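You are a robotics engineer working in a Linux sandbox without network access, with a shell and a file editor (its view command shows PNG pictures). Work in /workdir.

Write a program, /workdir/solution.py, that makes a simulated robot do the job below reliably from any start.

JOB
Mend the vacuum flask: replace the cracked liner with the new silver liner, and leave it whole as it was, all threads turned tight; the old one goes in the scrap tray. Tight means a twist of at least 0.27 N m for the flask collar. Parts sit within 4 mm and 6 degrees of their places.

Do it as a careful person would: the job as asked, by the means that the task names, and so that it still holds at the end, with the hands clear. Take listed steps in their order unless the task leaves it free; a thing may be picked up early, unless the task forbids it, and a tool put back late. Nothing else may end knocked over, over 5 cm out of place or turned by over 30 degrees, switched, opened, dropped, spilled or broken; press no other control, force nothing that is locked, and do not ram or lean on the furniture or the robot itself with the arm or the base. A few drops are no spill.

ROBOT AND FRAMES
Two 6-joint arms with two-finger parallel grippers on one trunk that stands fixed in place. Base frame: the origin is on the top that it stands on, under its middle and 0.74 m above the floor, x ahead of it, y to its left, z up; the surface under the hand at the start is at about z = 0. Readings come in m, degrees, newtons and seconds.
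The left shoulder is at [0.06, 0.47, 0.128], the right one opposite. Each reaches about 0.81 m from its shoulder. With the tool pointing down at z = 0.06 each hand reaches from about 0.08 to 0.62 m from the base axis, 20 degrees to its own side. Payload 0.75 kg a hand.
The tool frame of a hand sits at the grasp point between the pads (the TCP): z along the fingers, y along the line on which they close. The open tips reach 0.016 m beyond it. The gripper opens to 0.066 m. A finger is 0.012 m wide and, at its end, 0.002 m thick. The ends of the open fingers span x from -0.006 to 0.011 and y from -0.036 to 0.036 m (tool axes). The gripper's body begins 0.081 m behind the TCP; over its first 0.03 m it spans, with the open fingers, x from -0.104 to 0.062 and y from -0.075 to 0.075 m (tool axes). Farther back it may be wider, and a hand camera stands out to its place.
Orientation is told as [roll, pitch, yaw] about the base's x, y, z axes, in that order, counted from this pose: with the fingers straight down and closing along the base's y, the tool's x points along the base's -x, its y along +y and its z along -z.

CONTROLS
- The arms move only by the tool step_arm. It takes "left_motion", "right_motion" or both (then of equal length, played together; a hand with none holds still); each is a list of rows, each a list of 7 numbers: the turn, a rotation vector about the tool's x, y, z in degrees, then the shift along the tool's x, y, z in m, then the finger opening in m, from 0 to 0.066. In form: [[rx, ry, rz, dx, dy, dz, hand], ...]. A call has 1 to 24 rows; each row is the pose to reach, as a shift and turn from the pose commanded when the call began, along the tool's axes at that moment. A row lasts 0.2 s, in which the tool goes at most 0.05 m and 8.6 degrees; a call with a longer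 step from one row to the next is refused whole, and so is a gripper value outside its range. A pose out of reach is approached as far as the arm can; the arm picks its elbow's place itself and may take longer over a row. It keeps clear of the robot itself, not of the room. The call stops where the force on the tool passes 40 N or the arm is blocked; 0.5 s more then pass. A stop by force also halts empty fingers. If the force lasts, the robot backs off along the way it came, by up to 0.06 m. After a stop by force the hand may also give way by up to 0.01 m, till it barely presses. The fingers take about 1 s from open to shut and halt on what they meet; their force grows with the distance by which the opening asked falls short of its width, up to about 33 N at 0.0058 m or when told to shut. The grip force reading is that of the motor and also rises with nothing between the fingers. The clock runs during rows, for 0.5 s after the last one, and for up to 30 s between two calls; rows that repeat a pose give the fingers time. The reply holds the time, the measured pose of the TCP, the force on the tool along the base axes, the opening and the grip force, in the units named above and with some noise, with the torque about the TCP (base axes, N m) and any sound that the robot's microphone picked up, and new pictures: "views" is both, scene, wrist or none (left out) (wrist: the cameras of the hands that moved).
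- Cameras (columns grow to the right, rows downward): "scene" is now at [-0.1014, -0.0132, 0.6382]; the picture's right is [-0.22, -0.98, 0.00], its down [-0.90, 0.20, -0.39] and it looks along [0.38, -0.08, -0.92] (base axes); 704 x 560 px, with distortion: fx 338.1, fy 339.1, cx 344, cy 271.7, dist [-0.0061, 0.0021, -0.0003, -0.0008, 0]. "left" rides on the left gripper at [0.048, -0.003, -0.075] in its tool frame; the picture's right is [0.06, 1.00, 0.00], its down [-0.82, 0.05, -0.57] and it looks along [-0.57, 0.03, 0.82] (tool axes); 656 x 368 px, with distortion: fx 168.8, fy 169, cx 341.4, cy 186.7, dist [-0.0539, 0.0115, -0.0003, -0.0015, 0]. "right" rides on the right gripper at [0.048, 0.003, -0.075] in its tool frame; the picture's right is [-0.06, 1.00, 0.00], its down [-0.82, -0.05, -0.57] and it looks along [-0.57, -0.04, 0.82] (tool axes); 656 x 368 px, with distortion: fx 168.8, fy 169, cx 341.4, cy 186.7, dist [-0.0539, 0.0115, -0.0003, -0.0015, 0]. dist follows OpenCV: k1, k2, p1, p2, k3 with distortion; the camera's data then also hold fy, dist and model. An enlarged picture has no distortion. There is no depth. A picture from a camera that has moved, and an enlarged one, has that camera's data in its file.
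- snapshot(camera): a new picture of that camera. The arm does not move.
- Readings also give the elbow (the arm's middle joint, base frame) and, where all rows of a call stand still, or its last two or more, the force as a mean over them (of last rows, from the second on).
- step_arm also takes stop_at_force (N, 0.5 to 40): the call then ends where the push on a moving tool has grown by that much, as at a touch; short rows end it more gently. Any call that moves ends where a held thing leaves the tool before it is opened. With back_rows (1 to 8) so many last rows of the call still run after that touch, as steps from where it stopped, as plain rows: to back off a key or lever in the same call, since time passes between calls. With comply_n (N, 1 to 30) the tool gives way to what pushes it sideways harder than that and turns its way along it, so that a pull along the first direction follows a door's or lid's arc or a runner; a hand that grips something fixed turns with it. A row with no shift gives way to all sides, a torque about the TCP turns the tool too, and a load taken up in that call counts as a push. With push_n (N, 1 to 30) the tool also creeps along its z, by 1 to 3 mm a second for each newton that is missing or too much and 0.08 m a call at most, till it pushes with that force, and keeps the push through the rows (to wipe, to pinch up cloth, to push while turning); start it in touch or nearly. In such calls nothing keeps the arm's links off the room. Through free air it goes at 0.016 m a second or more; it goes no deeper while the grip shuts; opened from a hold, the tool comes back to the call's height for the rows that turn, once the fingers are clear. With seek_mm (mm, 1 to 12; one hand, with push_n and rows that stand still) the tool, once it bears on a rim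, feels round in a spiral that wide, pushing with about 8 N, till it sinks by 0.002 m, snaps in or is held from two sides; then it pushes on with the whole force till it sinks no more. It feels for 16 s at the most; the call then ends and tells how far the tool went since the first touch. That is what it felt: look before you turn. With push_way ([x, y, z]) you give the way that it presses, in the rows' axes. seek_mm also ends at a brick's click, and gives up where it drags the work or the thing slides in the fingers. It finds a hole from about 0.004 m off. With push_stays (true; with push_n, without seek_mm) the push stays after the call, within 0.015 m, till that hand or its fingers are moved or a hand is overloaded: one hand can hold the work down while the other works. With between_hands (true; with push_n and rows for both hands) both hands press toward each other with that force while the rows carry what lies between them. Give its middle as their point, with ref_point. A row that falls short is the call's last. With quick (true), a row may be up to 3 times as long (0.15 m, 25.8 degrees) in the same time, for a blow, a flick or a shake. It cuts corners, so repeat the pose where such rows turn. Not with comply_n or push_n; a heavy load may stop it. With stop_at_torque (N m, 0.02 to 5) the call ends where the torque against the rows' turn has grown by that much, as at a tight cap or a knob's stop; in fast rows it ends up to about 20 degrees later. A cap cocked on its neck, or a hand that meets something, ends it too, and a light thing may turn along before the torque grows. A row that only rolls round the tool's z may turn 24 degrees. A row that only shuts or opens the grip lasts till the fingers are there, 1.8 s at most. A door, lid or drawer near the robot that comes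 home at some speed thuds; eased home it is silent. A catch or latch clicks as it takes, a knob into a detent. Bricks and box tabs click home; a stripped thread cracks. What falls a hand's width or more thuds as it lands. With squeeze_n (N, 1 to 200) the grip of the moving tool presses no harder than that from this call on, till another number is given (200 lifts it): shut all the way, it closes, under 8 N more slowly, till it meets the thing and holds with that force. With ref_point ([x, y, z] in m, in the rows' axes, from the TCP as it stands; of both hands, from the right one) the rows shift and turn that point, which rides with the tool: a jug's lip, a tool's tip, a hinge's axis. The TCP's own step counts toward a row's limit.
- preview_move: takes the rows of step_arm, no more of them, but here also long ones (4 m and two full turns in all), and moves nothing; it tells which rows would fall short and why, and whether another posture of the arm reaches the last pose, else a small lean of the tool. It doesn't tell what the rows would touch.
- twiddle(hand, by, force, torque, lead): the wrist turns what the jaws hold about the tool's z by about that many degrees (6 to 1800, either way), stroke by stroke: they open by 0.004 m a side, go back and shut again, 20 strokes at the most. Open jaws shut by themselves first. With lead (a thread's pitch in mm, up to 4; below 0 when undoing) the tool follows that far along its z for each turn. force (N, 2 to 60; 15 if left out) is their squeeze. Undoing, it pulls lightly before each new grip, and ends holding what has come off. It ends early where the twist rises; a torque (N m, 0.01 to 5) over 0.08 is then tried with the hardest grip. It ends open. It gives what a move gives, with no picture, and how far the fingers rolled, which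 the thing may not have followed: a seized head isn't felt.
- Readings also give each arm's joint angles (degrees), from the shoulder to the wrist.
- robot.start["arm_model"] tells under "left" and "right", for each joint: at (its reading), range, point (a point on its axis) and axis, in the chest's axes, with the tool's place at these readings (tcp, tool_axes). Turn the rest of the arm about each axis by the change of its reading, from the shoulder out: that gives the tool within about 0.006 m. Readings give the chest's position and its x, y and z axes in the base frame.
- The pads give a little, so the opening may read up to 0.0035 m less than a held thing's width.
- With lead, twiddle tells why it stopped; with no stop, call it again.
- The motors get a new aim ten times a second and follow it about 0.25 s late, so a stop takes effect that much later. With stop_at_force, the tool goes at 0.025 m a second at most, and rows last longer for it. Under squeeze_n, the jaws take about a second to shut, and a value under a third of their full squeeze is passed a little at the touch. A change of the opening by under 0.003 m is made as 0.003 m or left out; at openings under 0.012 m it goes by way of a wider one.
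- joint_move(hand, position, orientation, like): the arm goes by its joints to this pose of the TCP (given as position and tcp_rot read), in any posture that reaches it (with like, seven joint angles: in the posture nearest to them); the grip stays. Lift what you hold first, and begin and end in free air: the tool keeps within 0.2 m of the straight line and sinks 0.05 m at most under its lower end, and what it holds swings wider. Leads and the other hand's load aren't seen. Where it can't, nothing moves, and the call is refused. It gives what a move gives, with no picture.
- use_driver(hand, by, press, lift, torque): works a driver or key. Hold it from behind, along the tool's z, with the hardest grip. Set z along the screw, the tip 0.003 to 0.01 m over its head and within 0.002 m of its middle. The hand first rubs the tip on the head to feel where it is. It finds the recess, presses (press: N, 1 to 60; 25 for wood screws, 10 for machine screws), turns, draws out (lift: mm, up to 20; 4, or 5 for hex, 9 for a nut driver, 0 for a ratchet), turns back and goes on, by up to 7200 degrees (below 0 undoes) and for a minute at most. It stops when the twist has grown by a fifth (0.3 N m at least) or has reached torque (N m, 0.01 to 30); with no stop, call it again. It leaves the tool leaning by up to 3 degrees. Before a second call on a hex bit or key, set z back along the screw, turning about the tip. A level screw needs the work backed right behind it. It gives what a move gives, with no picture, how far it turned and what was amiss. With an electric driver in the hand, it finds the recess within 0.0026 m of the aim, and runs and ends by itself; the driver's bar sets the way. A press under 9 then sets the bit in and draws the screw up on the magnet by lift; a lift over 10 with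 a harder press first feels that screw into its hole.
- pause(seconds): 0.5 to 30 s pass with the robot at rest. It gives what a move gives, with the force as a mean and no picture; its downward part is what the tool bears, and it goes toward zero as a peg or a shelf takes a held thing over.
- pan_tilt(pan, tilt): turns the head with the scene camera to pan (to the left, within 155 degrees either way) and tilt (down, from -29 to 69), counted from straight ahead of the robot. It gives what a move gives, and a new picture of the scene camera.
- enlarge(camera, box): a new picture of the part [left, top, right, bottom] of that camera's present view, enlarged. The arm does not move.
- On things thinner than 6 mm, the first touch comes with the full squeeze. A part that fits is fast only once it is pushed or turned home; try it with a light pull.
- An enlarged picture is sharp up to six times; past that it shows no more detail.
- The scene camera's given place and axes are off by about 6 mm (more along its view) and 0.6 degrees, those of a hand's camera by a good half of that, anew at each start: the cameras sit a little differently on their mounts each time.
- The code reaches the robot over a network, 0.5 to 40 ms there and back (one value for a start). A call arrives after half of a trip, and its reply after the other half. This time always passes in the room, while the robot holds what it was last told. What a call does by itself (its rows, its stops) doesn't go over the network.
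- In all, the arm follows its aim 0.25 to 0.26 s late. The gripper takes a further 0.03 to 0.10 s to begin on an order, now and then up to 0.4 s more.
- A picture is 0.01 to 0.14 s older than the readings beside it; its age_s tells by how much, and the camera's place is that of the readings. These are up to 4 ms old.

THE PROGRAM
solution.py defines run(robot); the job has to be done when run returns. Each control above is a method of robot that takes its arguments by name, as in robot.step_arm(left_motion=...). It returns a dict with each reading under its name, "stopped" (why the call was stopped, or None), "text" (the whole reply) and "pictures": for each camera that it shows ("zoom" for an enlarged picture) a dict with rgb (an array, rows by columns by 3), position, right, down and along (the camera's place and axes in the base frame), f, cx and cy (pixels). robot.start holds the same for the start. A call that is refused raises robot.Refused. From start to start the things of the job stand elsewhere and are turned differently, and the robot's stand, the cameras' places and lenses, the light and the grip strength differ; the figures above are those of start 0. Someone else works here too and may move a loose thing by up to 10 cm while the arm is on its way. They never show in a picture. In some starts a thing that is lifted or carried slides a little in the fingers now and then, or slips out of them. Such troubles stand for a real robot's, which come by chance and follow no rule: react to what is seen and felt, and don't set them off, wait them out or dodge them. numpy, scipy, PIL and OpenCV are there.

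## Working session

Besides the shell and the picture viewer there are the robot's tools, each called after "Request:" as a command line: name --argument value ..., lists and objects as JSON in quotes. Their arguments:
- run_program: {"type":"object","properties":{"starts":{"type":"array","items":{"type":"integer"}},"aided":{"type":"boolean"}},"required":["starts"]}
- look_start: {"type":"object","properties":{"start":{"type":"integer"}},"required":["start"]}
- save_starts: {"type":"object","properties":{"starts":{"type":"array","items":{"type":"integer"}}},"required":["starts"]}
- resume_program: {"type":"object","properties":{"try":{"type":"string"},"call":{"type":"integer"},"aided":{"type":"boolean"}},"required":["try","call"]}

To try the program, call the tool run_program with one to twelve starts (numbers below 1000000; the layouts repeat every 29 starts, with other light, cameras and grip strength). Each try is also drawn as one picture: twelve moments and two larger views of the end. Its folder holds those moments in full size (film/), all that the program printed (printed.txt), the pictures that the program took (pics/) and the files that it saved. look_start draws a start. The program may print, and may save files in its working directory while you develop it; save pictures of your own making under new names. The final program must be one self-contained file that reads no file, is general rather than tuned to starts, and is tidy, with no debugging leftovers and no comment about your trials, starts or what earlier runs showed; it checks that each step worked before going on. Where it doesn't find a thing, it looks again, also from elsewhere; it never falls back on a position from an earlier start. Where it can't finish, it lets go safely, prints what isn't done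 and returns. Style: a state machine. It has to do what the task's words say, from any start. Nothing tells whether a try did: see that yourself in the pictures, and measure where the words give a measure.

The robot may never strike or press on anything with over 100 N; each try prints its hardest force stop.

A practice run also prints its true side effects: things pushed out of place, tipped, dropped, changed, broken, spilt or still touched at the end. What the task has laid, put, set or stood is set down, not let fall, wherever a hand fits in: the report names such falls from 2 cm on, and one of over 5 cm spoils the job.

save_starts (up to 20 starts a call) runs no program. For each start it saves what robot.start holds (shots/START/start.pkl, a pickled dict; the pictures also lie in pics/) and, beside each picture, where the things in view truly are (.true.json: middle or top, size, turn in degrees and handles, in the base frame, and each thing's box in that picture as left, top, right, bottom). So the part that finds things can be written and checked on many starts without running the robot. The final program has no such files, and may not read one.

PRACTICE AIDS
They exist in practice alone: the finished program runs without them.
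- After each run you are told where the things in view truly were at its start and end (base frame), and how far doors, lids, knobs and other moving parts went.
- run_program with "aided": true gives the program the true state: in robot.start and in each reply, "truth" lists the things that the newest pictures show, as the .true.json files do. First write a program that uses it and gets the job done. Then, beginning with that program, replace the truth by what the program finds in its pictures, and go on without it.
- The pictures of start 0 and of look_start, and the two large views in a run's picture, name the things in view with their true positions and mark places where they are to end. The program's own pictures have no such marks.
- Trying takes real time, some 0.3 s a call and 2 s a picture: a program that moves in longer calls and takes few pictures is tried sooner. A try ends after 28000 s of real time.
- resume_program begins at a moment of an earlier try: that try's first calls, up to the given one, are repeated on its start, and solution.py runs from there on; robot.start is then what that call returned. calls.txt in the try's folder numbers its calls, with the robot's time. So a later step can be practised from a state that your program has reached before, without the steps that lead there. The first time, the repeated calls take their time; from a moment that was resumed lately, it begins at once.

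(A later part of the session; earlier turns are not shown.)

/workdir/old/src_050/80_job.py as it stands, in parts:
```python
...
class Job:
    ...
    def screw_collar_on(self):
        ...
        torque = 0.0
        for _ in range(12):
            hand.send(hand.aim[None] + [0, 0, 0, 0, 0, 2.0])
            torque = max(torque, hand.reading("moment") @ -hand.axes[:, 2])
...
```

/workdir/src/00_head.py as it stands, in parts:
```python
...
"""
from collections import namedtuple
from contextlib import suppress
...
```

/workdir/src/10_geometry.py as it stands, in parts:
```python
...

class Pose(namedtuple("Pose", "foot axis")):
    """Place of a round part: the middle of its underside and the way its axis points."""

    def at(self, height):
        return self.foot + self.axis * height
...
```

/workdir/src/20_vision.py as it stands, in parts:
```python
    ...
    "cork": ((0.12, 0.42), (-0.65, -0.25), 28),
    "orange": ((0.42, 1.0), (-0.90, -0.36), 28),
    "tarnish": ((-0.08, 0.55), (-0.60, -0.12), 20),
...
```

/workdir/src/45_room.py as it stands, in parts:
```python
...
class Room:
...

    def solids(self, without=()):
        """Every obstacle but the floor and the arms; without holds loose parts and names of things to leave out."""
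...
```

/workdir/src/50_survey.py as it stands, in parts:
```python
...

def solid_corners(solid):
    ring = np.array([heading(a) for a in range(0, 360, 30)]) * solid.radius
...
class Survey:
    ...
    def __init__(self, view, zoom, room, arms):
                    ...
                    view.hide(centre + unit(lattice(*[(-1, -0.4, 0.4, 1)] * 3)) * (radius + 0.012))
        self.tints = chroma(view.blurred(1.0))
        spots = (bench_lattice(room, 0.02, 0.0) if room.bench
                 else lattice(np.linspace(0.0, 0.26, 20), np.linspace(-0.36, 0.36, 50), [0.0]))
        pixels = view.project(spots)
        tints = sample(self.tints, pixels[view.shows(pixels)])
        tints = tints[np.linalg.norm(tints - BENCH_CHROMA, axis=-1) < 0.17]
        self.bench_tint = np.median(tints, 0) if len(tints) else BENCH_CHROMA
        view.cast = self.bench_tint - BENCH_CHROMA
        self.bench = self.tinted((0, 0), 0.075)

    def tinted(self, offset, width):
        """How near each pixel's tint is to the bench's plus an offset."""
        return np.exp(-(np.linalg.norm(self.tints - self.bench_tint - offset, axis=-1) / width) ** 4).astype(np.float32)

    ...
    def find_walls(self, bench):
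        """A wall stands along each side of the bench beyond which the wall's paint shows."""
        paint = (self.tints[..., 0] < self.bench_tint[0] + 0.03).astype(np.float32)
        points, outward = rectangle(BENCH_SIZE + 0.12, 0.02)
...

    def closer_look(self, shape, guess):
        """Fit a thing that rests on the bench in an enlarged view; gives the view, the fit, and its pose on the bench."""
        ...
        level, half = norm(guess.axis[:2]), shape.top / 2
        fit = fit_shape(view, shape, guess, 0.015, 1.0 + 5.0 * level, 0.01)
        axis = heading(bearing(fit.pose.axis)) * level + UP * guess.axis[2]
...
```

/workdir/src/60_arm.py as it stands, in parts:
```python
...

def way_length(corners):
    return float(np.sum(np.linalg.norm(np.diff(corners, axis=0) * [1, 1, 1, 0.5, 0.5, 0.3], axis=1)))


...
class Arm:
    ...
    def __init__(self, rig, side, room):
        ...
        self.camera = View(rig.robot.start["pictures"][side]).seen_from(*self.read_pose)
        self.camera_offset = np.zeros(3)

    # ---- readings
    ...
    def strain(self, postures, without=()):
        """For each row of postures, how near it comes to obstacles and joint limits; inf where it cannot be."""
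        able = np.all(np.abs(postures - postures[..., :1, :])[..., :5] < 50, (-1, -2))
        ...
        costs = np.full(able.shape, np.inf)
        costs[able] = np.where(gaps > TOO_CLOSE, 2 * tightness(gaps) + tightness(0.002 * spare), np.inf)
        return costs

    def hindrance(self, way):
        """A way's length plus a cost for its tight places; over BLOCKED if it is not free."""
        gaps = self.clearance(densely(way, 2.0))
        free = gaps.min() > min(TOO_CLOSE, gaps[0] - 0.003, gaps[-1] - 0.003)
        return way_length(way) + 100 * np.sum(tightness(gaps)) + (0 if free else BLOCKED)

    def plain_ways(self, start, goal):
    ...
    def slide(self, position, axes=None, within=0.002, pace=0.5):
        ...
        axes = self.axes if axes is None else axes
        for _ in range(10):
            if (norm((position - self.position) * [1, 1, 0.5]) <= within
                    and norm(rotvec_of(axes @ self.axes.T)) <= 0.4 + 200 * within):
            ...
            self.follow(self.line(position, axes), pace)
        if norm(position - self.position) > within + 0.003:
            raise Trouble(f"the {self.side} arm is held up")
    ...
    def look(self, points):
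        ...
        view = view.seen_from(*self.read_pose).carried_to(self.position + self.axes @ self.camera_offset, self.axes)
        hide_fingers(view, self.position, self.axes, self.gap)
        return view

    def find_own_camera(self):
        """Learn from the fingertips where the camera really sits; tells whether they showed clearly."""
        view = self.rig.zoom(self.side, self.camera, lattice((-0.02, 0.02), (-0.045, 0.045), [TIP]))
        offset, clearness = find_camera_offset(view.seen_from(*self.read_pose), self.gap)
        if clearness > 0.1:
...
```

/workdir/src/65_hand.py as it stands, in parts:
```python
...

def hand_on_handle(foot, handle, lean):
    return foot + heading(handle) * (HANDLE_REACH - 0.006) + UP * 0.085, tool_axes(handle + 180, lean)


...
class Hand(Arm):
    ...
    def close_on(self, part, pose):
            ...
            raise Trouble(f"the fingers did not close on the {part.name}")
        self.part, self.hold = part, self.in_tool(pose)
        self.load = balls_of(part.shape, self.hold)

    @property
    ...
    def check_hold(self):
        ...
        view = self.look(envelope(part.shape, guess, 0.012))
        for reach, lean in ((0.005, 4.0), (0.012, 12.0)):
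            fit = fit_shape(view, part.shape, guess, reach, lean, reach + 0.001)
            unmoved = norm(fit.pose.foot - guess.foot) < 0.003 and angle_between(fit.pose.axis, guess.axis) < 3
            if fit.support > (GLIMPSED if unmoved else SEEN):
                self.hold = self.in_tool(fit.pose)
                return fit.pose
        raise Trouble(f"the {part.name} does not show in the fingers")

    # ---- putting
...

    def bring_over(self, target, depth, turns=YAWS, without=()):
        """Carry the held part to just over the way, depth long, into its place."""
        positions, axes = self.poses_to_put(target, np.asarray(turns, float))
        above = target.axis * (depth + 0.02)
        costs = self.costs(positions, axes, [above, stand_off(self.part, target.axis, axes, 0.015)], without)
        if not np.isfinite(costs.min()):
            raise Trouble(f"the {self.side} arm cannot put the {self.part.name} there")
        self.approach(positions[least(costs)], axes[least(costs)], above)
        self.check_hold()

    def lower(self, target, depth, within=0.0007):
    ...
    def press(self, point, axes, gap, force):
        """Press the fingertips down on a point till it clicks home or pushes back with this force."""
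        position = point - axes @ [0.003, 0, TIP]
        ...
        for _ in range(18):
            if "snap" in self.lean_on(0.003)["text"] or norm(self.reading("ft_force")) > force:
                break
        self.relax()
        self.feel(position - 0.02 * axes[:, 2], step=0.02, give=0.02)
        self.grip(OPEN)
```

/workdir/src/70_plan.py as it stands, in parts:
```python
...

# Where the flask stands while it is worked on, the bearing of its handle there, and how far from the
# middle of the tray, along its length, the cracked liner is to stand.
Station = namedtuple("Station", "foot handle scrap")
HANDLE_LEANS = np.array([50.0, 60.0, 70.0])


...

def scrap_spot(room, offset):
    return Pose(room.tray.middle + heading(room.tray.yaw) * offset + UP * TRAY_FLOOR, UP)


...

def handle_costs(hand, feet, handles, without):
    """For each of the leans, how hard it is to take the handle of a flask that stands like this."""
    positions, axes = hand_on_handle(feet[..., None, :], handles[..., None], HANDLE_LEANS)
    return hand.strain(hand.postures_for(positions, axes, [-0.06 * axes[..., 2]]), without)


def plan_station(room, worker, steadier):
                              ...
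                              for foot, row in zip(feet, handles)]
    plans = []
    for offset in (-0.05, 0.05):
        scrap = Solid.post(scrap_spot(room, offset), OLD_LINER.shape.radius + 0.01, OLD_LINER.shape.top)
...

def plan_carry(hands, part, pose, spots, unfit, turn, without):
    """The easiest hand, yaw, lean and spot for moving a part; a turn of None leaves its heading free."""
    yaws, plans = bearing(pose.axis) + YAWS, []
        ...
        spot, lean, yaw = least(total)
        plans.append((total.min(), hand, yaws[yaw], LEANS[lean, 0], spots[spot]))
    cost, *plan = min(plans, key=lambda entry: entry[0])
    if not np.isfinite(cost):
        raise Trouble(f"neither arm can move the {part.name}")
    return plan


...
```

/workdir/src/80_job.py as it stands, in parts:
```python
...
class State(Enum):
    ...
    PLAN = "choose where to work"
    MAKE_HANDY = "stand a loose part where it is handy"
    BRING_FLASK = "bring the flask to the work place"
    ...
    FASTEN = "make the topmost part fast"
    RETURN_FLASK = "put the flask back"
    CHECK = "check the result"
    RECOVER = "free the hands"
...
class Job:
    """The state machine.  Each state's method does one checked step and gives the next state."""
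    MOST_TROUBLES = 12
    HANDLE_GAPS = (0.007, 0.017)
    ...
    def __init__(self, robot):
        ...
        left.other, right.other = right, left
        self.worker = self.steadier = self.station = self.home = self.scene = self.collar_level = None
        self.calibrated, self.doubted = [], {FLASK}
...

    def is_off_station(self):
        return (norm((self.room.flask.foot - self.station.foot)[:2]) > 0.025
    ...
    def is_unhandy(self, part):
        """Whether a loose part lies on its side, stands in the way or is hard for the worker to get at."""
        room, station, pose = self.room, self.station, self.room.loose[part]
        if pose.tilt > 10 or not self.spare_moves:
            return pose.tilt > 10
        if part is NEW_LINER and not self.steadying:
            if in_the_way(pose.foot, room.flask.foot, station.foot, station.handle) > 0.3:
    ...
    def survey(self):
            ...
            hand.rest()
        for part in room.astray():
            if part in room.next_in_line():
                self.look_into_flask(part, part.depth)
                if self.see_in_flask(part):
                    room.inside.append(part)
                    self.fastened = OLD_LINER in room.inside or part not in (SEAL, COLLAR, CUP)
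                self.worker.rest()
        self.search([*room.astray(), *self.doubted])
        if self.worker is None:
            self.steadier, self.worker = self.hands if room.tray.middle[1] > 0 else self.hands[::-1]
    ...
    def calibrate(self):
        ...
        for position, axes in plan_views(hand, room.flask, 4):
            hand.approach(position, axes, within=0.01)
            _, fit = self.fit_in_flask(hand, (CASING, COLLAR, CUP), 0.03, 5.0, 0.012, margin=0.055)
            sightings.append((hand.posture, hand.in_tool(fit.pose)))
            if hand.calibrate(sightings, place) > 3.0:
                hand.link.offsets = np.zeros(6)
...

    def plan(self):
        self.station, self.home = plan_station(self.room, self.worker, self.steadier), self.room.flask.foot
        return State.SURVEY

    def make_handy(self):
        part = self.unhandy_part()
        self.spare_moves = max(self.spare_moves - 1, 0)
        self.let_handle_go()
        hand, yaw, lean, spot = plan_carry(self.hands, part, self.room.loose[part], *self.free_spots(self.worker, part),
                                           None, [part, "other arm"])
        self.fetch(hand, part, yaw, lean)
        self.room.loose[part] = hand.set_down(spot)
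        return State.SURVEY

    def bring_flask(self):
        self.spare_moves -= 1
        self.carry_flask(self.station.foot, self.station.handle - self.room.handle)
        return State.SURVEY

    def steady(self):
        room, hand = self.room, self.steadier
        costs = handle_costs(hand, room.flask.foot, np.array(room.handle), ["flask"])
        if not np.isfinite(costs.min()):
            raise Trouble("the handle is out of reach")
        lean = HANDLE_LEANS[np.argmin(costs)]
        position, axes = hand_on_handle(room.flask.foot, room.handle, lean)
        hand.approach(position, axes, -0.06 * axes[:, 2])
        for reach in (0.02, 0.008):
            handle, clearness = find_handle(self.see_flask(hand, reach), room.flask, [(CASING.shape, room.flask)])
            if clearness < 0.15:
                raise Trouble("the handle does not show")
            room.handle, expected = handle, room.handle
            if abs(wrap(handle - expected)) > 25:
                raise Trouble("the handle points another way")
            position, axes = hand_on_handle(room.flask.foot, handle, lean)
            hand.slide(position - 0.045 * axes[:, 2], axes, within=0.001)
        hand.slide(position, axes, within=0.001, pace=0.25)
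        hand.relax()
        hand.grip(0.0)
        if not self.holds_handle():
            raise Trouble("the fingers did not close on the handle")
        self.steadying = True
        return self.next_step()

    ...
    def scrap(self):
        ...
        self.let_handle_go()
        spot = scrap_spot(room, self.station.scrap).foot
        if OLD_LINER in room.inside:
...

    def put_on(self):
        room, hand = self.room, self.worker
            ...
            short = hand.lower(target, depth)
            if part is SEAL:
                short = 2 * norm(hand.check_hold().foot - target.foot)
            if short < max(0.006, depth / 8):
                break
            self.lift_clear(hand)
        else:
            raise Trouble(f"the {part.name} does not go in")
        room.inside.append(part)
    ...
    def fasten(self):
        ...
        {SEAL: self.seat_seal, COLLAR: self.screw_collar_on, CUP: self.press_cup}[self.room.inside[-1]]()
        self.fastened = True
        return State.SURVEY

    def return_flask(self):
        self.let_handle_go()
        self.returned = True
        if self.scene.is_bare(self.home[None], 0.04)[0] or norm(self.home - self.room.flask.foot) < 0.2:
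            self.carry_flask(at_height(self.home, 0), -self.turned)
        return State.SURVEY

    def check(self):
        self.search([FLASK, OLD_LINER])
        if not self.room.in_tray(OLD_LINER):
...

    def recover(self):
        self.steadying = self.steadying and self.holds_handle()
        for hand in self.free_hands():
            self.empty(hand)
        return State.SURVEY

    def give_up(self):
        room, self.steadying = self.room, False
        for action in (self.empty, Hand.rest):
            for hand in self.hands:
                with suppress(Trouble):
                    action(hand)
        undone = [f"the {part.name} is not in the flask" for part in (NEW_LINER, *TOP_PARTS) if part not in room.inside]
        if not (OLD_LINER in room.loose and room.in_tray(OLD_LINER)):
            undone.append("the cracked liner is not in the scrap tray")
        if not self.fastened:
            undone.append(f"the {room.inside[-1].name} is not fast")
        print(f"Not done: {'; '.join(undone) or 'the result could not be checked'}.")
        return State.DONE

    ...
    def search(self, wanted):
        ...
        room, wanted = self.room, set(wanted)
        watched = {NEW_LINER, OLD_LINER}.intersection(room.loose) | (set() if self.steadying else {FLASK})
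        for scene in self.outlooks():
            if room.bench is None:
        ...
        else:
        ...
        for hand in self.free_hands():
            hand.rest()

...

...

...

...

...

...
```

```bash
cd /workdir; mkdir -p old/src_052; cp src/* old/src_052/
python3 - <<'EOF'
import re
def sub(f, a, b, n=1):
    s = open('src/'+f).read()
    assert s.count(a) >= 1, (f, a)
    assert n != 1 or s.count(a) == 1, (f, a, s.count(a))
    open('src/'+f, 'w').write(s.replace(a, b))

sub('00_head.py', 'from collections import namedtuple', 'from collections import Counter, namedtuple')
# A
sub('20_vision.py', '"orange": ((0.42, 1.0), (-0.90, -0.36), 28)', '"orange": ((0.42, 1.0), (-0.90, -0.30), 28)')
sub('50_survey.py', '''def solid_corners(solid):''', '''def colour_cast(view, spots):
    """How far a view shows the bench, looked for at these spots, off its usual tint."""
    pixels = view.project(spots)
    casts = chroma(view.sample(pixels[view.shows(pixels) & (view.depth(spots) > 0.02)])) - BENCH_CHROMA
    casts = casts[np.linalg.norm(casts, axis=-1) < 0.17]
    return np.median(casts, 0) if len(casts) else np.zeros(2)


def solid_corners(solid):''')
sub('50_survey.py', '''        self.tints = chroma(view.blurred(1.0))
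        spots = (bench_lattice(room, 0.02, 0.0) if room.bench
                 else lattice(np.linspace(0.0, 0.26, 20), np.linspace(-0.36, 0.36, 50), [0.0]))
        pixels = view.project(spots)
        tints = sample(self.tints, pixels[view.shows(pixels)])
        tints = tints[np.linalg.norm(tints - BENCH_CHROMA, axis=-1) < 0.17]
        self.bench_tint = np.median(tints, 0) if len(tints) else BENCH_CHROMA
        view.cast = self.bench_tint - BENCH_CHROMA
''', '''        view.cast = colour_cast(view, bench_lattice(room, 0.02, 0.0) if room.bench
                                else lattice(np.linspace(0.0, 0.26, 20), np.linspace(-0.36, 0.36, 50), [0.0]))
        self.tints = chroma(view.blurred(1.0)) - view.cast - BENCH_CHROMA
''')
sub('50_survey.py', 'self.tints - self.bench_tint - offset', 'self.tints - offset')
sub('50_survey.py', 'self.tints[..., 0] < self.bench_tint[0] + 0.03', 'self.tints[..., 0] < 0.03')
sub('50_survey.py', '''    def closer_look(self, shape, guess):''', '''    def closer_look(self, shape, guess, blockers=()):''')
sub('50_survey.py', '''1.0 + 5.0 * level, 0.01)''', '''1.0 + 5.0 * level, 0.01, blockers)''')
sub('60_arm.py', '''        self.camera_offset = np.zeros(3)
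''', '''        self.camera_offset, self.cast = np.zeros(3), np.zeros(2)
        self.shunned = []
''')
sub('60_arm.py', '''        hide_fingers(view, self.position, self.axes, self.gap)
        return view
''', '''        hide_fingers(view, self.position, self.axes, self.gap)
        view.cast = self.cast
        return view

    def learn_cast(self):
        self.cast = colour_cast(self.look(None), bench_lattice(self.room, 0.02, 0.0))
''')
# E
sub('60_arm.py', 'for _ in range(10):\n            if (norm((position', 'for _ in range(12):\n            if (norm((position')
sub('60_arm.py', '> within + 0.003:', '> within + 0.005:')
# F shun
sub('60_arm.py', '''def way_length(corners):
    return float(np.sum(np.linalg.norm(np.diff(corners, axis=0) * [1, 1, 1, 0.5, 0.5, 0.3], axis=1)))
''', '''def effort_of(changes):
    """The size of changes of posture, in which the wrist's joints count for less."""
    return np.linalg.norm(changes * [1, 1, 1, 0.5, 0.5, 0.3], axis=-1)


def way_length(corners):
    return float(effort_of(np.diff(corners, axis=0)).sum())
''')
sub('60_arm.py', '''        """For each row of postures, how near it comes to obstacles and joint limits; inf where it cannot be."""''',
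 '''        """For each row of postures, how near it comes to obstacles, joint limits and shunned postures, or inf."""''')
sub('60_arm.py', '''tightness(0.002 * spare), np.inf)
        return costs
''', '''tightness(0.002 * spare), np.inf)
        for posture in self.shunned:
            costs[able] += 0.4 * np.exp(-(effort_of(rows - posture).min(-1) / 16) ** 2)
        return costs

    def shun(self):
        """Prefer other postures to the present one, in which something went wrong."""
        self.shunned.append(self.posture)
''')
# B
sub('65_hand.py', '''def hand_on_handle(foot, handle, lean):
    return foot + heading(handle) * (HANDLE_REACH - 0.006) + UP * 0.085, tool_axes(handle + 180, lean)
''', '''def hand_on_handle(foot, handle, skew, lean):
    """Tool position and axes with the pads on the handle, coming skew degrees aside from straight at the flask."""
    bar = foot + heading(handle) * HANDLE_REACH + UP * 0.085
    return bar - heading(handle + skew) * 0.006, tool_axes(handle + skew + 180, lean)
''')
# D
sub('65_hand.py', '''        self.part, self.hold = part, self.in_tool(pose)
        self.load = balls_of(part.shape, self.hold)
''', '''        self.note_hold(part, pose)

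    def note_hold(self, part, pose):
        self.part, self.hold = part, self.in_tool(pose)
        self.load = balls_of(part.shape, self.hold)
''')
sub('65_hand.py', '''        for reach, lean in ((0.005, 4.0), (0.012, 12.0)):
            fit = fit_shape(view, part.shape, guess, reach, lean, reach + 0.001)
            unmoved = norm(fit.pose.foot - guess.foot) < 0.003 and angle_between(fit.pose.axis, guess.axis) < 3
            if fit.support > (GLIMPSED if unmoved else SEEN):
                self.hold = self.in_tool(fit.pose)
                return fit.pose
        raise Trouble(f"the {part.name} does not show in the fingers")
''', '''        fit = fit_shape(view, part.shape, guess, 0.005, 4.0, 0.006)
        unmoved = norm(fit.pose.foot - guess.foot) < 0.003 and angle_between(fit.pose.axis, guess.axis) < 3
        if fit.support < (GLIMPSED if unmoved else SEEN):
            # It may have swung about the line on which the fingers close.
            swung = [realigned(guess, part.touch, turn(self.axes[:, 1] * angle) @ guess.axis) for angle in range(-24, 25, 12)]
            fit = best_fit(fit_shape(view, part.shape, pose, 0.008, 5.0, 0.008) for pose in swung)
            if fit.support < SEEN:
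                raise Trouble(f"the {part.name} does not show in the fingers")
        self.note_hold(part, fit.pose)
        return fit.pose
''')
sub('65_hand.py', '''    def bring_over(self, target, depth, turns=YAWS, without=()):
        """Carry the held part to just over the way, depth long, into its place."""
        positions, axes = self.poses_to_put(target, np.asarray(turns, float))
        above = target.axis * (depth + 0.02)
        costs = self.costs(positions, axes, [above, stand_off(self.part, target.axis, axes, 0.015)], without)
        if not np.isfinite(costs.min()):
            raise Trouble(f"the {self.side} arm cannot put the {self.part.name} there")
        self.approach(positions[least(costs)], axes[least(costs)], above)
        self.check_hold()
''', '''    def putting_costs(self, target, depth, turns, without):
        positions, axes = self.poses_to_put(target, np.asarray(turns, float))
        shifts = [target.axis * (depth + 0.02), stand_off(self.part, target.axis, axes, 0.015)]
        return self.costs(positions, axes, shifts, without)

    def bring_over(self, target, depth, turns=YAWS, without=()):
        """Carry the held part to just over the way, depth long, into its place."""
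        costs = self.putting_costs(target, depth, turns, without)
        if not np.isfinite(costs.min()):
            raise Trouble(f"the {self.side} arm cannot put the {self.part.name} there")
        self.approach(*self.poses_to_put(target, turns[np.argmin(costs)]), target.axis * (depth + 0.02))
        self.check_hold()
''')
# J
sub('65_hand.py', '''        """Press the fingertips down on a point till it clicks home or pushes back with this force."""''',
 '''        """Press the fingertips down on a point till it pushes back with this force or snaps home; tells if it snapped."""''')
sub('65_hand.py', '''            if "snap" in self.lean_on(0.003)["text"] or norm(self.reading("ft_force")) > force:
                break
''', '''            snapped = "snap" in self.lean_on(0.003)["text"]
            if snapped or norm(self.reading("ft_force")) > force:
                break
''')
sub('65_hand.py', '''step=0.02, give=0.02)
        self.grip(OPEN)
''', '''step=0.02, give=0.02)
        self.grip(OPEN)
        return snapped
''')
open('src/20_vision.py','a').write('''

def best_fit(fits):
    return max(fits, key=lambda fit: fit.score)
''')
# plan
sub('70_plan.py', '''# Where the flask stands while it is worked on, the bearing of its handle there, and how far from the
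# middle of the tray, along its length, the cracked liner is to stand.
Station = namedtuple("Station", "foot handle scrap")
HANDLE_LEANS = np.array([50.0, 60.0, 70.0])
''', '''# Where the flask stands while it is worked on, and the bearing of its handle there.
Station = namedtuple("Station", "foot handle")
# Skews and leans at which to take the handle, the straight ones first.
HANDLE_GRIPS = lattice([0.0, -22.0, 22.0], [50.0, 60.0, 70.0])
''')
sub('70_plan.py', '''def scrap_spot(room, offset):
    return Pose(room.tray.middle + heading(room.tray.yaw) * offset + UP * TRAY_FLOOR, UP)
''', '''def tray_spots(room, along, across):
    return room.tray.middle + lattice(along, across, [TRAY_FLOOR]) @ turn(UP * room.tray.yaw).T
''')
sub('70_plan.py', '''def handle_costs(hand, feet, handles, without):
    """For each of the leans, how hard it is to take the handle of a flask that stands like this."""
    positions, axes = hand_on_handle(feet[..., None, :], handles[..., None], HANDLE_LEANS)
    return hand.strain(hand.postures_for(positions, axes, [-0.06 * axes[..., 2]]), without)
''', '''def handle_costs(hand, feet, handles, grips, without):
    """For each of the grips, how hard it is to take the handle of a flask that stands like this."""
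    positions, axes = hand_on_handle(feet[..., None, :], np.asarray(handles)[..., None], *grips.T)
    return hand.strain(hand.postures_for(positions, axes, [-0.06 * axes[..., 2]]), without) + np.abs(grips[:, 0]) / 30


def scrap_costs(hand, spot, feet, handles, without):
    """How hard it is to take that handle, and to work there, once the cracked liner stands on a spot."""
    scrap = Solid.post(Pose(spot, UP), OLD_LINER.shape.radius + 0.01, OLD_LINER.shape.top)
    hand.room.planned = [scrap]
    costs = handle_costs(hand, feet, handles, HANDLE_GRIPS[:3], without).min(-1)
    hand.room.planned = []
    return costs + 2 * tightness(scrap.distance(feet + UP * 0.1) - 0.09)
''')
s = open('src/70_plan.py').read()
a = s.index('    plans = []\n    for offset in (-0.05, 0.05):'); b = s.index('def plan_carry')
s = s[:a] + '''    holding = np.array([scrap_costs(steadier, spot, feet[:, None], handles, without)
                        for spot in tray_spots(room, [-0.05, 0.05], [0.0])])
    # The handle never ends up just as planned, so the bearings to either side count too.
    costs = costs + (holding + ndimage.convolve1d(np.minimum(holding, 4), [0.25, 0, 0.25], mode="nearest")).min(0)
    if not np.isfinite(costs.min()):
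        raise Trouble("there is no place where both arms can work on the flask")
    return Station(feet[least(costs)[0]], handles[least(costs)])


''' + s[b:]
open('src/70_plan.py','w').write(s)
sub('45_room.py', '''    def solids(self, without=()):''', '''    def neighbours(self, part):
        """The other loose parts near a loose one, nearest first."""
        apart = {other: norm(pose.at(other.shape.top / 2) - self.loose[part].at(part.shape.top / 2))
                 for other, pose in self.loose.items() if other is not part}
        return [other for other in sorted(apart, key=apart.get) if apart[other] < 0.16]

    def blockers(self, part):
        return [(other.shape, self.loose[other]) for other in self.neighbours(part)]

    def solids(self, without=()):''')
EOF
tail -12 src/10_geometry.py; sed -n 1,30p src/25_fingers.py; grep -n "def climb" -B3 src/*.py
```

```text
    """Place of a round part: the middle of its underside and the way its axis points."""

    def at(self, height):
        return self.foot + self.axis * height

    def raised(self, height):
        return Pose(self.at(height), self.axis)

    @property
    def tilt(self):
        return angle_between(self.axis, UP)

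def climb(score, start, steps, count, rounds):
    """Maximise score over ever finer grids; the first has count steps to each side of start."""
    best, steps = np.array(start, float), np.array(steps, float)
    for level in range(rounds):
        marks = [np.arange(-n, n + 1) for n in (count if level == 0 else np.minimum(count, 2))]
        trials = best + np.stack(np.meshgrid(*marks), -1).reshape(-1, len(best)) * steps
        values = np.concatenate([score(part, level) for part in np.array_split(trials, len(trials) // 3000 + 1)])
        best, steps = trials[np.argmax(values)], steps / 2
    return best, float(values.max())


# Outline of a fingertip as the hand camera sees it: tool axes, y counted from the pad's face.
FINGERTIP = np.array([[11.7, 4.6, 4.0], [8.4, 1.4, 16.0], [8.4, 0.0, 16.0], [-1.5, 0.0, 16.0], [-3.4, 0.0, 4.0]]) / 1000


def hide_fingers(view, position, axes, gap):
    section = np.array([[10.5, -1.0, 17.5], [-3.5, -1.0, 17.5], [10.5, 3.5, 17.5], [25.0, 18.0, -35.0],
                        [20.0, -1.0, -35.0], [-12.0, -1.0, -35.0], [-12.0, 18.0, -35.0]]) / 1000
    for side in (1, -1):
        view.hide((section + [0, gap / 2, 0]) * [1, side, 1] @ axes.T + position)


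def find_camera_offset(view, gap):
    """From a view in tool axes: where the camera sits off its stated place, and how clearly that shows."""
    corners = np.array([(FINGERTIP + [0, gap / 2, 0]) * [1, side, 1] for side in (1, -1)])
    shares = np.linspace(0.15, 0.85, 7)[:, None]
    starts, ends = corners[:, :-1, None], corners[:, 1:, None]
    points = (starts + (ends - starts) * shares).reshape(-1, 3)
    along = unit(view.project(ends) - view.project(starts))
    outward = along[..., ::-1] * [-1, 1] * np.array([1, -1])[:, None, None, None]
src/25_fingers.py:1:def climb(score, start, steps, count, rounds):
```

```bash
cd /workdir; python3 - <<'EOF'
def sub(f, a, b):
    s = open('src/'+f).read()
    assert s.count(a) == 1, (f, a, s.count(a))
    open('src/'+f, 'w').write(s.replace(a, b))
def between(f, a, b, new):
    s = open('src/'+f).read()
    assert s.count(a) == 1 and s.count(b) == 1, (a, b)
    open('src/'+f, 'w').write(s[:s.index(a)] + new + s[s.index(b):])
# move climb into geometry
s = open('src/25_fingers.py').read(); i = s.index('\n\n# Outline of a fingertip')
open('src/10_geometry.py', 'w').write(open('src/10_geometry.py').read().rstrip('\n') + '\n') if False else None
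g = open('src/10_geometry.py').read().rstrip('\n') + '\n'
g = g.replace('class Pose(', s[:i].strip('\n') + '\n\n\nclass Pose(')
open('src/10_geometry.py', 'w').write(g)
open('src/25_fingers.py', 'w').write(s[i:])
J = '80_job.py'
sub(J, '''    MAKE_HANDY =''', '''    INSPECT = "see what is topmost in the flask"
    MAKE_HANDY =''')
sub(J, '''    RETURN_FLASK = "put the flask back"\n''', '')
sub(J, 'MOST_TROUBLES = 12', 'MOST_TROUBLES = 24')
between(J, '        self.worker = self.steadier = self.station', '    def is_off_station', '''        self.worker = self.steadier = self.station = self.scene = self.collar_level = None
        self.calibrated, self.spare_moves = [], 8
        self.steadying, self.fastened = False, True
        # Things that have to be found anew, those that may have been moved, and doubt of what is in the flask.
        self.doubted, self.suspect, self.unsure = {FLASK}, set(), False
        self.troubles, self.stuck = Counter(), False

    def run(self, state):
        while state is not State.DONE:
            try:
                state = getattr(self, state.name.lower())()
            except Trouble as trouble:
                print(f"Could not {state.value}: {trouble}.")
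                case = state, len(self.room.inside), OLD_LINER in self.room.inside
                self.troubles[case] += 1
                self.stuck = self.troubles[case] > 1
                state = State.RECOVER if sum(self.troubles.values()) < self.MOST_TROUBLES else State.GIVE_UP

    def next_step(self):
        """The state that follows from what is known to be where."""
        room = self.room
        if len(self.calibrated) < 2:
            return State.CALIBRATE
        if self.station is None:
            return State.PLAN
        if self.unsure:
            return State.INSPECT
        if room.inside == [OLD_LINER] or (OLD_LINER in room.loose and not room.in_tray(OLD_LINER)):
            return State.SCRAP
        if self.unhandy_part():
            return State.MAKE_HANDY
        if CUP in room.inside and not self.steadying:
            if NEW_LINER in room.inside and self.fastened:
                return State.CHECK
            if OLD_LINER in room.inside and self.spare_moves and self.is_off_station():
                return State.BRING_FLASK
        if not self.steadying:
            return State.STEADY
        if not self.fastened:
            return State.FASTEN
        return State.TAKE_OFF if OLD_LINER in room.inside else State.CHECK if CUP in room.inside else State.PUT_ON

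    def note_put_in(self, part):
        self.room.inside.append(part)
        self.fastened = OLD_LINER in self.room.inside or part not in (SEAL, COLLAR, CUP)

    def note_taken_out(self):
        self.room.inside.pop()
        self.fastened = True

''')
sub(J, '''        """Whether a loose part lies on its side, stands in the way or is hard for the worker to get at."""
        room, station, pose = self.room, self.station, self.room.loose[part]
        if pose.tilt > 10 or not self.spare_moves:
            return pose.tilt > 10
''', '''        """Whether a loose part does not stand on the bench, is in the way or is hard for the worker to get at."""
        room, station, pose = self.room, self.station, self.room.loose[part]
        if pose.tilt > 10 or room.on_flask(part):
            return True
        if not self.spare_moves:
            return False
''')
sub('45_room.py', '''    def neighbours(self, part):''', '''    def on_flask(self, part):
        return self.loose[part].foot[2] > 0.012 + part.seat / 2 and norm((self.loose[part].foot - self.flask.foot)[:2]) < 0.04

    def neighbours(self, part):''')
sub('45_room.py', '''        return [(other.shape, self.loose[other]) for other in self.neighbours(part)]
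''', '''        """The shapes, with their poses, that may hide some of a loose part."""
        flask = [(stacked(CASING, *self.inside), self.flask)] if self.on_flask(part) else []
        return flask + [(other.shape, self.loose[other]) for other in self.neighbours(part)]
''')
between(J, '        for part in room.astray():\n            if part in room.next_in_line', '        if self.worker is None:', '''        self.search([*room.astray(), *self.doubted])
''')
sub(J, '''            hand.approach(position, axes, within=0.01)
''', '''            hand.approach(position, axes, within=0.01)
            if not sightings:
                hand.learn_cast()
''')
between(J, '    def plan(self):', '    def bring_flask(self):', '''    def plan(self):
        self.station = plan_station(self.room, self.worker, self.steadier)
        return State.SURVEY

    def inspect(self):
        part = self.room.inside[-1]
        pose = self.find_in_flask(part, part.depth)
        self.unsure = False
        if pose and part is SEAL:
            self.fastened = self.is_seated(part, pose)
        elif not (pose and self.is_seated(part, pose)):
            self.note_taken_out()
            if pose:
                self.room.loose[part] = pose
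        return State.SURVEY

    def make_handy(self):
        room, unhandy = self.room, self.unhandy_part()
        self.spare_moves = max(self.spare_moves - 1, 0)
        self.let_handle_go()
        # If it is hemmed in, a neighbour has to go first.
        for part in [unhandy] + [other for other in room.neighbours(unhandy) if other is not OLD_LINER]:
            plan = plan_carry(self.hands, part, room.loose[part], *self.free_spots(self.worker, part), None,
                              [part, "other arm"] + ["flask"] * room.on_flask(part))
            if plan:
                self.fetch(plan.hand, part, plan.yaw, plan.lean)
                room.loose[part] = plan.hand.set_down(plan.spot)
                return State.SURVEY
        self.doubted.add(unhandy)
        raise Trouble(f"neither arm can get at the {unhandy.name}")

''')
between(J, '    def bring_flask(self):', '        for reach in (0.02, 0.008):', '''    def bring_flask(self):
        """Carry the whole flask by its cup."""
        room, foot = self.room, self.station.foot
        self.spare_moves -= 1
        angle = self.station.handle - room.handle
        plan = plan_carry(self.hands, FLASK, Pose(room.flask.foot, UP), foot[None], np.zeros(1), angle,
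                          ["flask", "other arm"])
        if plan is None:
            self.station = None
            raise Trouble("neither arm can carry it there")
        hand = plan.hand
        hand.close_on(FLASK, hand.reach_for(FLASK, room.flask, plan.yaw, plan.lean, partial(self.locate, FLASK)))
        room.flask = None
        hand.slide(hand.position + UP * 0.025, within=0.003, pace=0.25)
        pose = hand.check_hold()
        grip = [pose.foot + heading(room.handle) * reach + UP * height for reach, height in HANDLE_BALLS]
        hand.load = np.concatenate([hand.load, np.c_[(grip - hand.position) @ hand.axes, [0.016] * len(grip)]])
        room.flask, room.handle = hand.set_down(foot, [angle], 0.008), wrap(room.handle + angle)
        return State.SURVEY

    def steady(self):
        room, hand = self.room, self.steadier
        costs = handle_costs(hand, room.flask.foot, room.handle, HANDLE_GRIPS, ["flask"])
        if not np.isfinite(costs.min()):
            raise Trouble("the handle is out of reach")
        grip = HANDLE_GRIPS[np.argmin(costs)]
        position, axes = hand_on_handle(room.flask.foot, room.handle, *grip)
        hand.approach(position, axes, -0.06 * axes[:, 2])
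''')
sub(J, 'hand_on_handle(room.flask.foot, handle, lean)', 'hand_on_handle(room.flask.foot, handle, *grip)')
between(J, '        spot = scrap_spot(room, self.station.scrap).foot', '    def put_on(self):', '''        spots = tray_spots(room, np.linspace(-0.06, 0.06, 5), [-0.015, 0.015])
        unfit = np.minimum([scrap_costs(hand, spot, room.flask.foot, room.handle, ["flask", "other arm", OLD_LINER])
                            for spot in spots], 4) + 3 * np.linalg.norm(spots - room.tray.middle, axis=1)
        if OLD_LINER in room.inside:
            self.draw_out(hand, OLD_LINER, LEANS[:5])
        else:
            plan = plan_carry(self.hands, OLD_LINER, room.loose[OLD_LINER], spots, unfit, None,
                              [OLD_LINER, "tray", "other arm"] + ["flask"] * room.on_flask(OLD_LINER))
            if plan is None:
                self.doubted.add(OLD_LINER)
                raise Trouble("neither arm can get at it")
            hand = plan.hand
            self.fetch(hand, OLD_LINER, plan.yaw, plan.lean)
        unfit += [hand.putting_costs(Pose(spot, UP), TRAY_RIM, YAWS, ["tray"]).min() for spot in spots]
        room.loose[OLD_LINER] = hand.set_down(spots[np.argmin(unfit)], depth=TRAY_RIM, without=["tray"])
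        return State.SURVEY

''')
sub(J, '''            if part is SEAL:
                short = 2 * norm(hand.check_hold().foot - target.foot)
            if short < max(0.006, depth / 8):
                break
''', '''            if part is SEAL:
                pose = hand.check_hold()
                if norm(pose.foot - target.foot) < 0.0025 and angle_between(pose.axis, target.axis) < 6:
                    break
            elif short < max(0.006, depth / 8):
                break
''')
sub(J, '''        room.inside.append(part)
        self.fastened = part not in (SEAL, COLLAR, CUP)
        hand.leave()
''', '''        self.note_put_in(part)
        hand.leave()
''')
sub(J, '''        self.fastened = True
        return State.SURVEY

    def return_flask(self):
        self.let_handle_go()
        self.returned = True
        if self.scene.is_bare(self.home[None], 0.04)[0] or norm(self.home - self.room.flask.foot) < 0.2:
            self.carry_flask(at_height(self.home, 0), -self.turned)
        return State.SURVEY

    def check(self):
''', '''        self.fastened = True
        return State.SURVEY

    def check(self):
        self.let_handle_go()
''')
between(J, '    def recover(self):', '    def give_up(self):', '''    def recover(self):
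        room = self.room
        self.steadying = self.steadying and self.holds_handle()
        for hand in self.free_hands():
            hand.shun()
            self.empty(hand)
        self.suspect = set(room.loose)
        if self.stuck:
            self.let_handle_go()
            self.doubted.add(FLASK)
            self.unsure = bool(room.inside)
        for part in room.astray():
            if part in room.next_in_line():
                # It may have fallen in.
                self.note_put_in(part)
                self.unsure = True
        return State.SURVEY

''')
sub(J, '''        watched = {NEW_LINER, OLD_LINER}.intersection(room.loose) | (set() if self.steadying else {FLASK})
''', '''        watched = {NEW_LINER, OLD_LINER, *self.suspect}.intersection(room.loose) | (set() if self.steadying else {FLASK})
        self.suspect = set()
''')
sub(J, '''        else:
            raise Trouble(f"the {wanted.pop().name if wanted else 'tray'} is nowhere to be seen")
''', '''        else:
            room.loose = {part: pose for part, pose in room.loose.items() if part not in wanted}
            self.doubted &= {FLASK}
            raise Trouble(f"the {wanted.pop().name if wanted else 'tray'} is nowhere to be seen")
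''')
sub(J, '''scene.closer_look(part.shape, guess)
''', '''scene.closer_look(part.shape, guess, room.blockers(part) if guess is known else ())
''')
between(J, '    def see_in_flask(self, part):', '    def locate(self', '''    def find_in_flask(self, part, extra=0.0):
        """The pose in which a part shows on or over its seat, from either of two sides, if it does."""
        room, seat = self.room, self.room.flask.raised(part.seat)
        blockers = [(stacked(CASING, *(other for other in room.inside if other is not part)), room.flask)]
        for _ in range(2):
            self.look_into_flask(part, extra)
            view = self.worker.look(envelope(part.shape, seat.raised(0.015), 0.04))
            fit = best_fit(fit_shape(view, part.shape, seat.raised(height), 0.007, lean, 0.008, blockers)
                           for height, lean in ((0.0, 2.0), (0.017, 12.0), (0.034, 8.0)))
            # The empty casing's own rims go some way to pass for a liner.
            if fit.support > SEEN and (part in TOP_PARTS or fit.score > 0.45):
                return fit.pose
            self.worker.shun()
        return None

    def is_seated(self, part, pose):
        seat = self.room.flask.raised(part.seat)
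        leeway = {SEAL: 0.005, COLLAR: THREAD_LENGTH + 0.005}.get(part, max(0.006, part.depth / 8))
        return np.dot(pose.foot - seat.foot, seat.axis) < leeway and angle_between(pose.axis, seat.axis) < 8

''')
sub(J, '''                            1.5 if guess.tilt < 10 else 5.0, 0.003 + reach / 3)''', '''                            1.5 if upright else 5.0, 0.003 + reach / 3, room.blockers(part))''')
sub(J, '''            guess = room.loose[part]
            fit = fit_shape(hand.look''', '''            guess = room.loose[part]
            upright = guess.tilt < 10 and not room.on_flask(part)
            fit = fit_shape(hand.look''')
sub(J, 'UP) if guess.tilt < 10 else fit.pose', 'UP) if upright else fit.pose')
sub(J, '''        del room.loose[part]
        hand.slide(''', '''        del room.loose[part]
        self.lift_clear(hand)
        hand.slide(''')
sub(J, '''        room.inside.pop()
        self.lift_clear(hand)''', '''        self.note_taken_out()
        self.lift_clear(hand)''')
between(J, '    def carry_flask(self, foot, angle):', '    def empty(self, hand):', '')
sub(J, '''                room.flask, self.fastened = Pose(at_height(pose.foot, 0), UP), OLD_LINER in room.inside
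''', '''                room.flask = Pose(at_height(pose.foot, 0), UP)
''')
between(J, '            pose, seat = self.see_in_flask(SEAL)', '            slope = bearing(pose.axis', '''            pose, seat = self.find_in_flask(SEAL), room.flask.raised(SEAL.seat)
            if pose is None:
                self.note_taken_out()
                raise Trouble("the seal is not on the liner's neck")
            if self.is_seated(SEAL, pose):
                return
            height = np.dot(pose.foot - seat.foot, seat.axis)
''')
sub(J, '''0.042, 20)
            self.look_into_flask(SEAL)
''', '''0.042, 20)
''')
sub(J, '''        self.worker.press(self.room.flask.at(FLASK.shape.top), self.worker.axes, 0.02, 35)
''', '''        if not self.worker.press(self.room.flask.at(FLASK.shape.top), self.worker.axes, 0.02, 35):
            pose = self.find_in_flask(CUP)
            if not (pose and self.is_seated(CUP, pose)):
                self.unsure = True
                raise Trouble("the cup does not go home")
''')
P = '70_plan.py'
sub(P, '''# Skews and leans at''', '''Carry = namedtuple("Carry", "hand yaw lean spot")
# Skews and leans at''')
sub(P, '''    """The easiest hand, yaw, lean and spot for moving a part; a turn of None leaves its heading free."""''',
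       '''    """The easiest way, if there is any, to move a part to one of the spots; a turn of None leaves its heading free."""''')
sub(P, '''        plans.append((total.min(), hand, yaws[yaw], LEANS[lean, 0], spots[spot]))
    cost, *plan = min(plans, key=lambda entry: entry[0])
    if not np.isfinite(cost):
        raise Trouble(f"neither arm can move the {part.name}")
    return plan
''', '''        plans.append((total.min(), Carry(hand, yaws[yaw], LEANS[lean, 0], spots[spot])))
    cost, plan = min(plans, key=lambda entry: entry[0])
    return plan if np.isfinite(cost) else None
''')
EOF
cat dev/build.sh; dev/build.sh final; python3 -m pyflakes solution.py 2>&1 | head; python3 -c "import solution"
```

```text
#!/bin/bash
# build.sh final | build.sh dev [extra files...]
cd /workdir
if [ "$1" = final ]; then cat src/*.py > solution.py; else shift; cat src/*.py dev/wrap.py "$@" > solution.py; fi
python3 -m py_compile solution.py && (python3 -m pyflakes solution.py 2>/dev/null | head -20); wc -l solution.py
2373 solution.py
python3.13: No module named pyflakes
```

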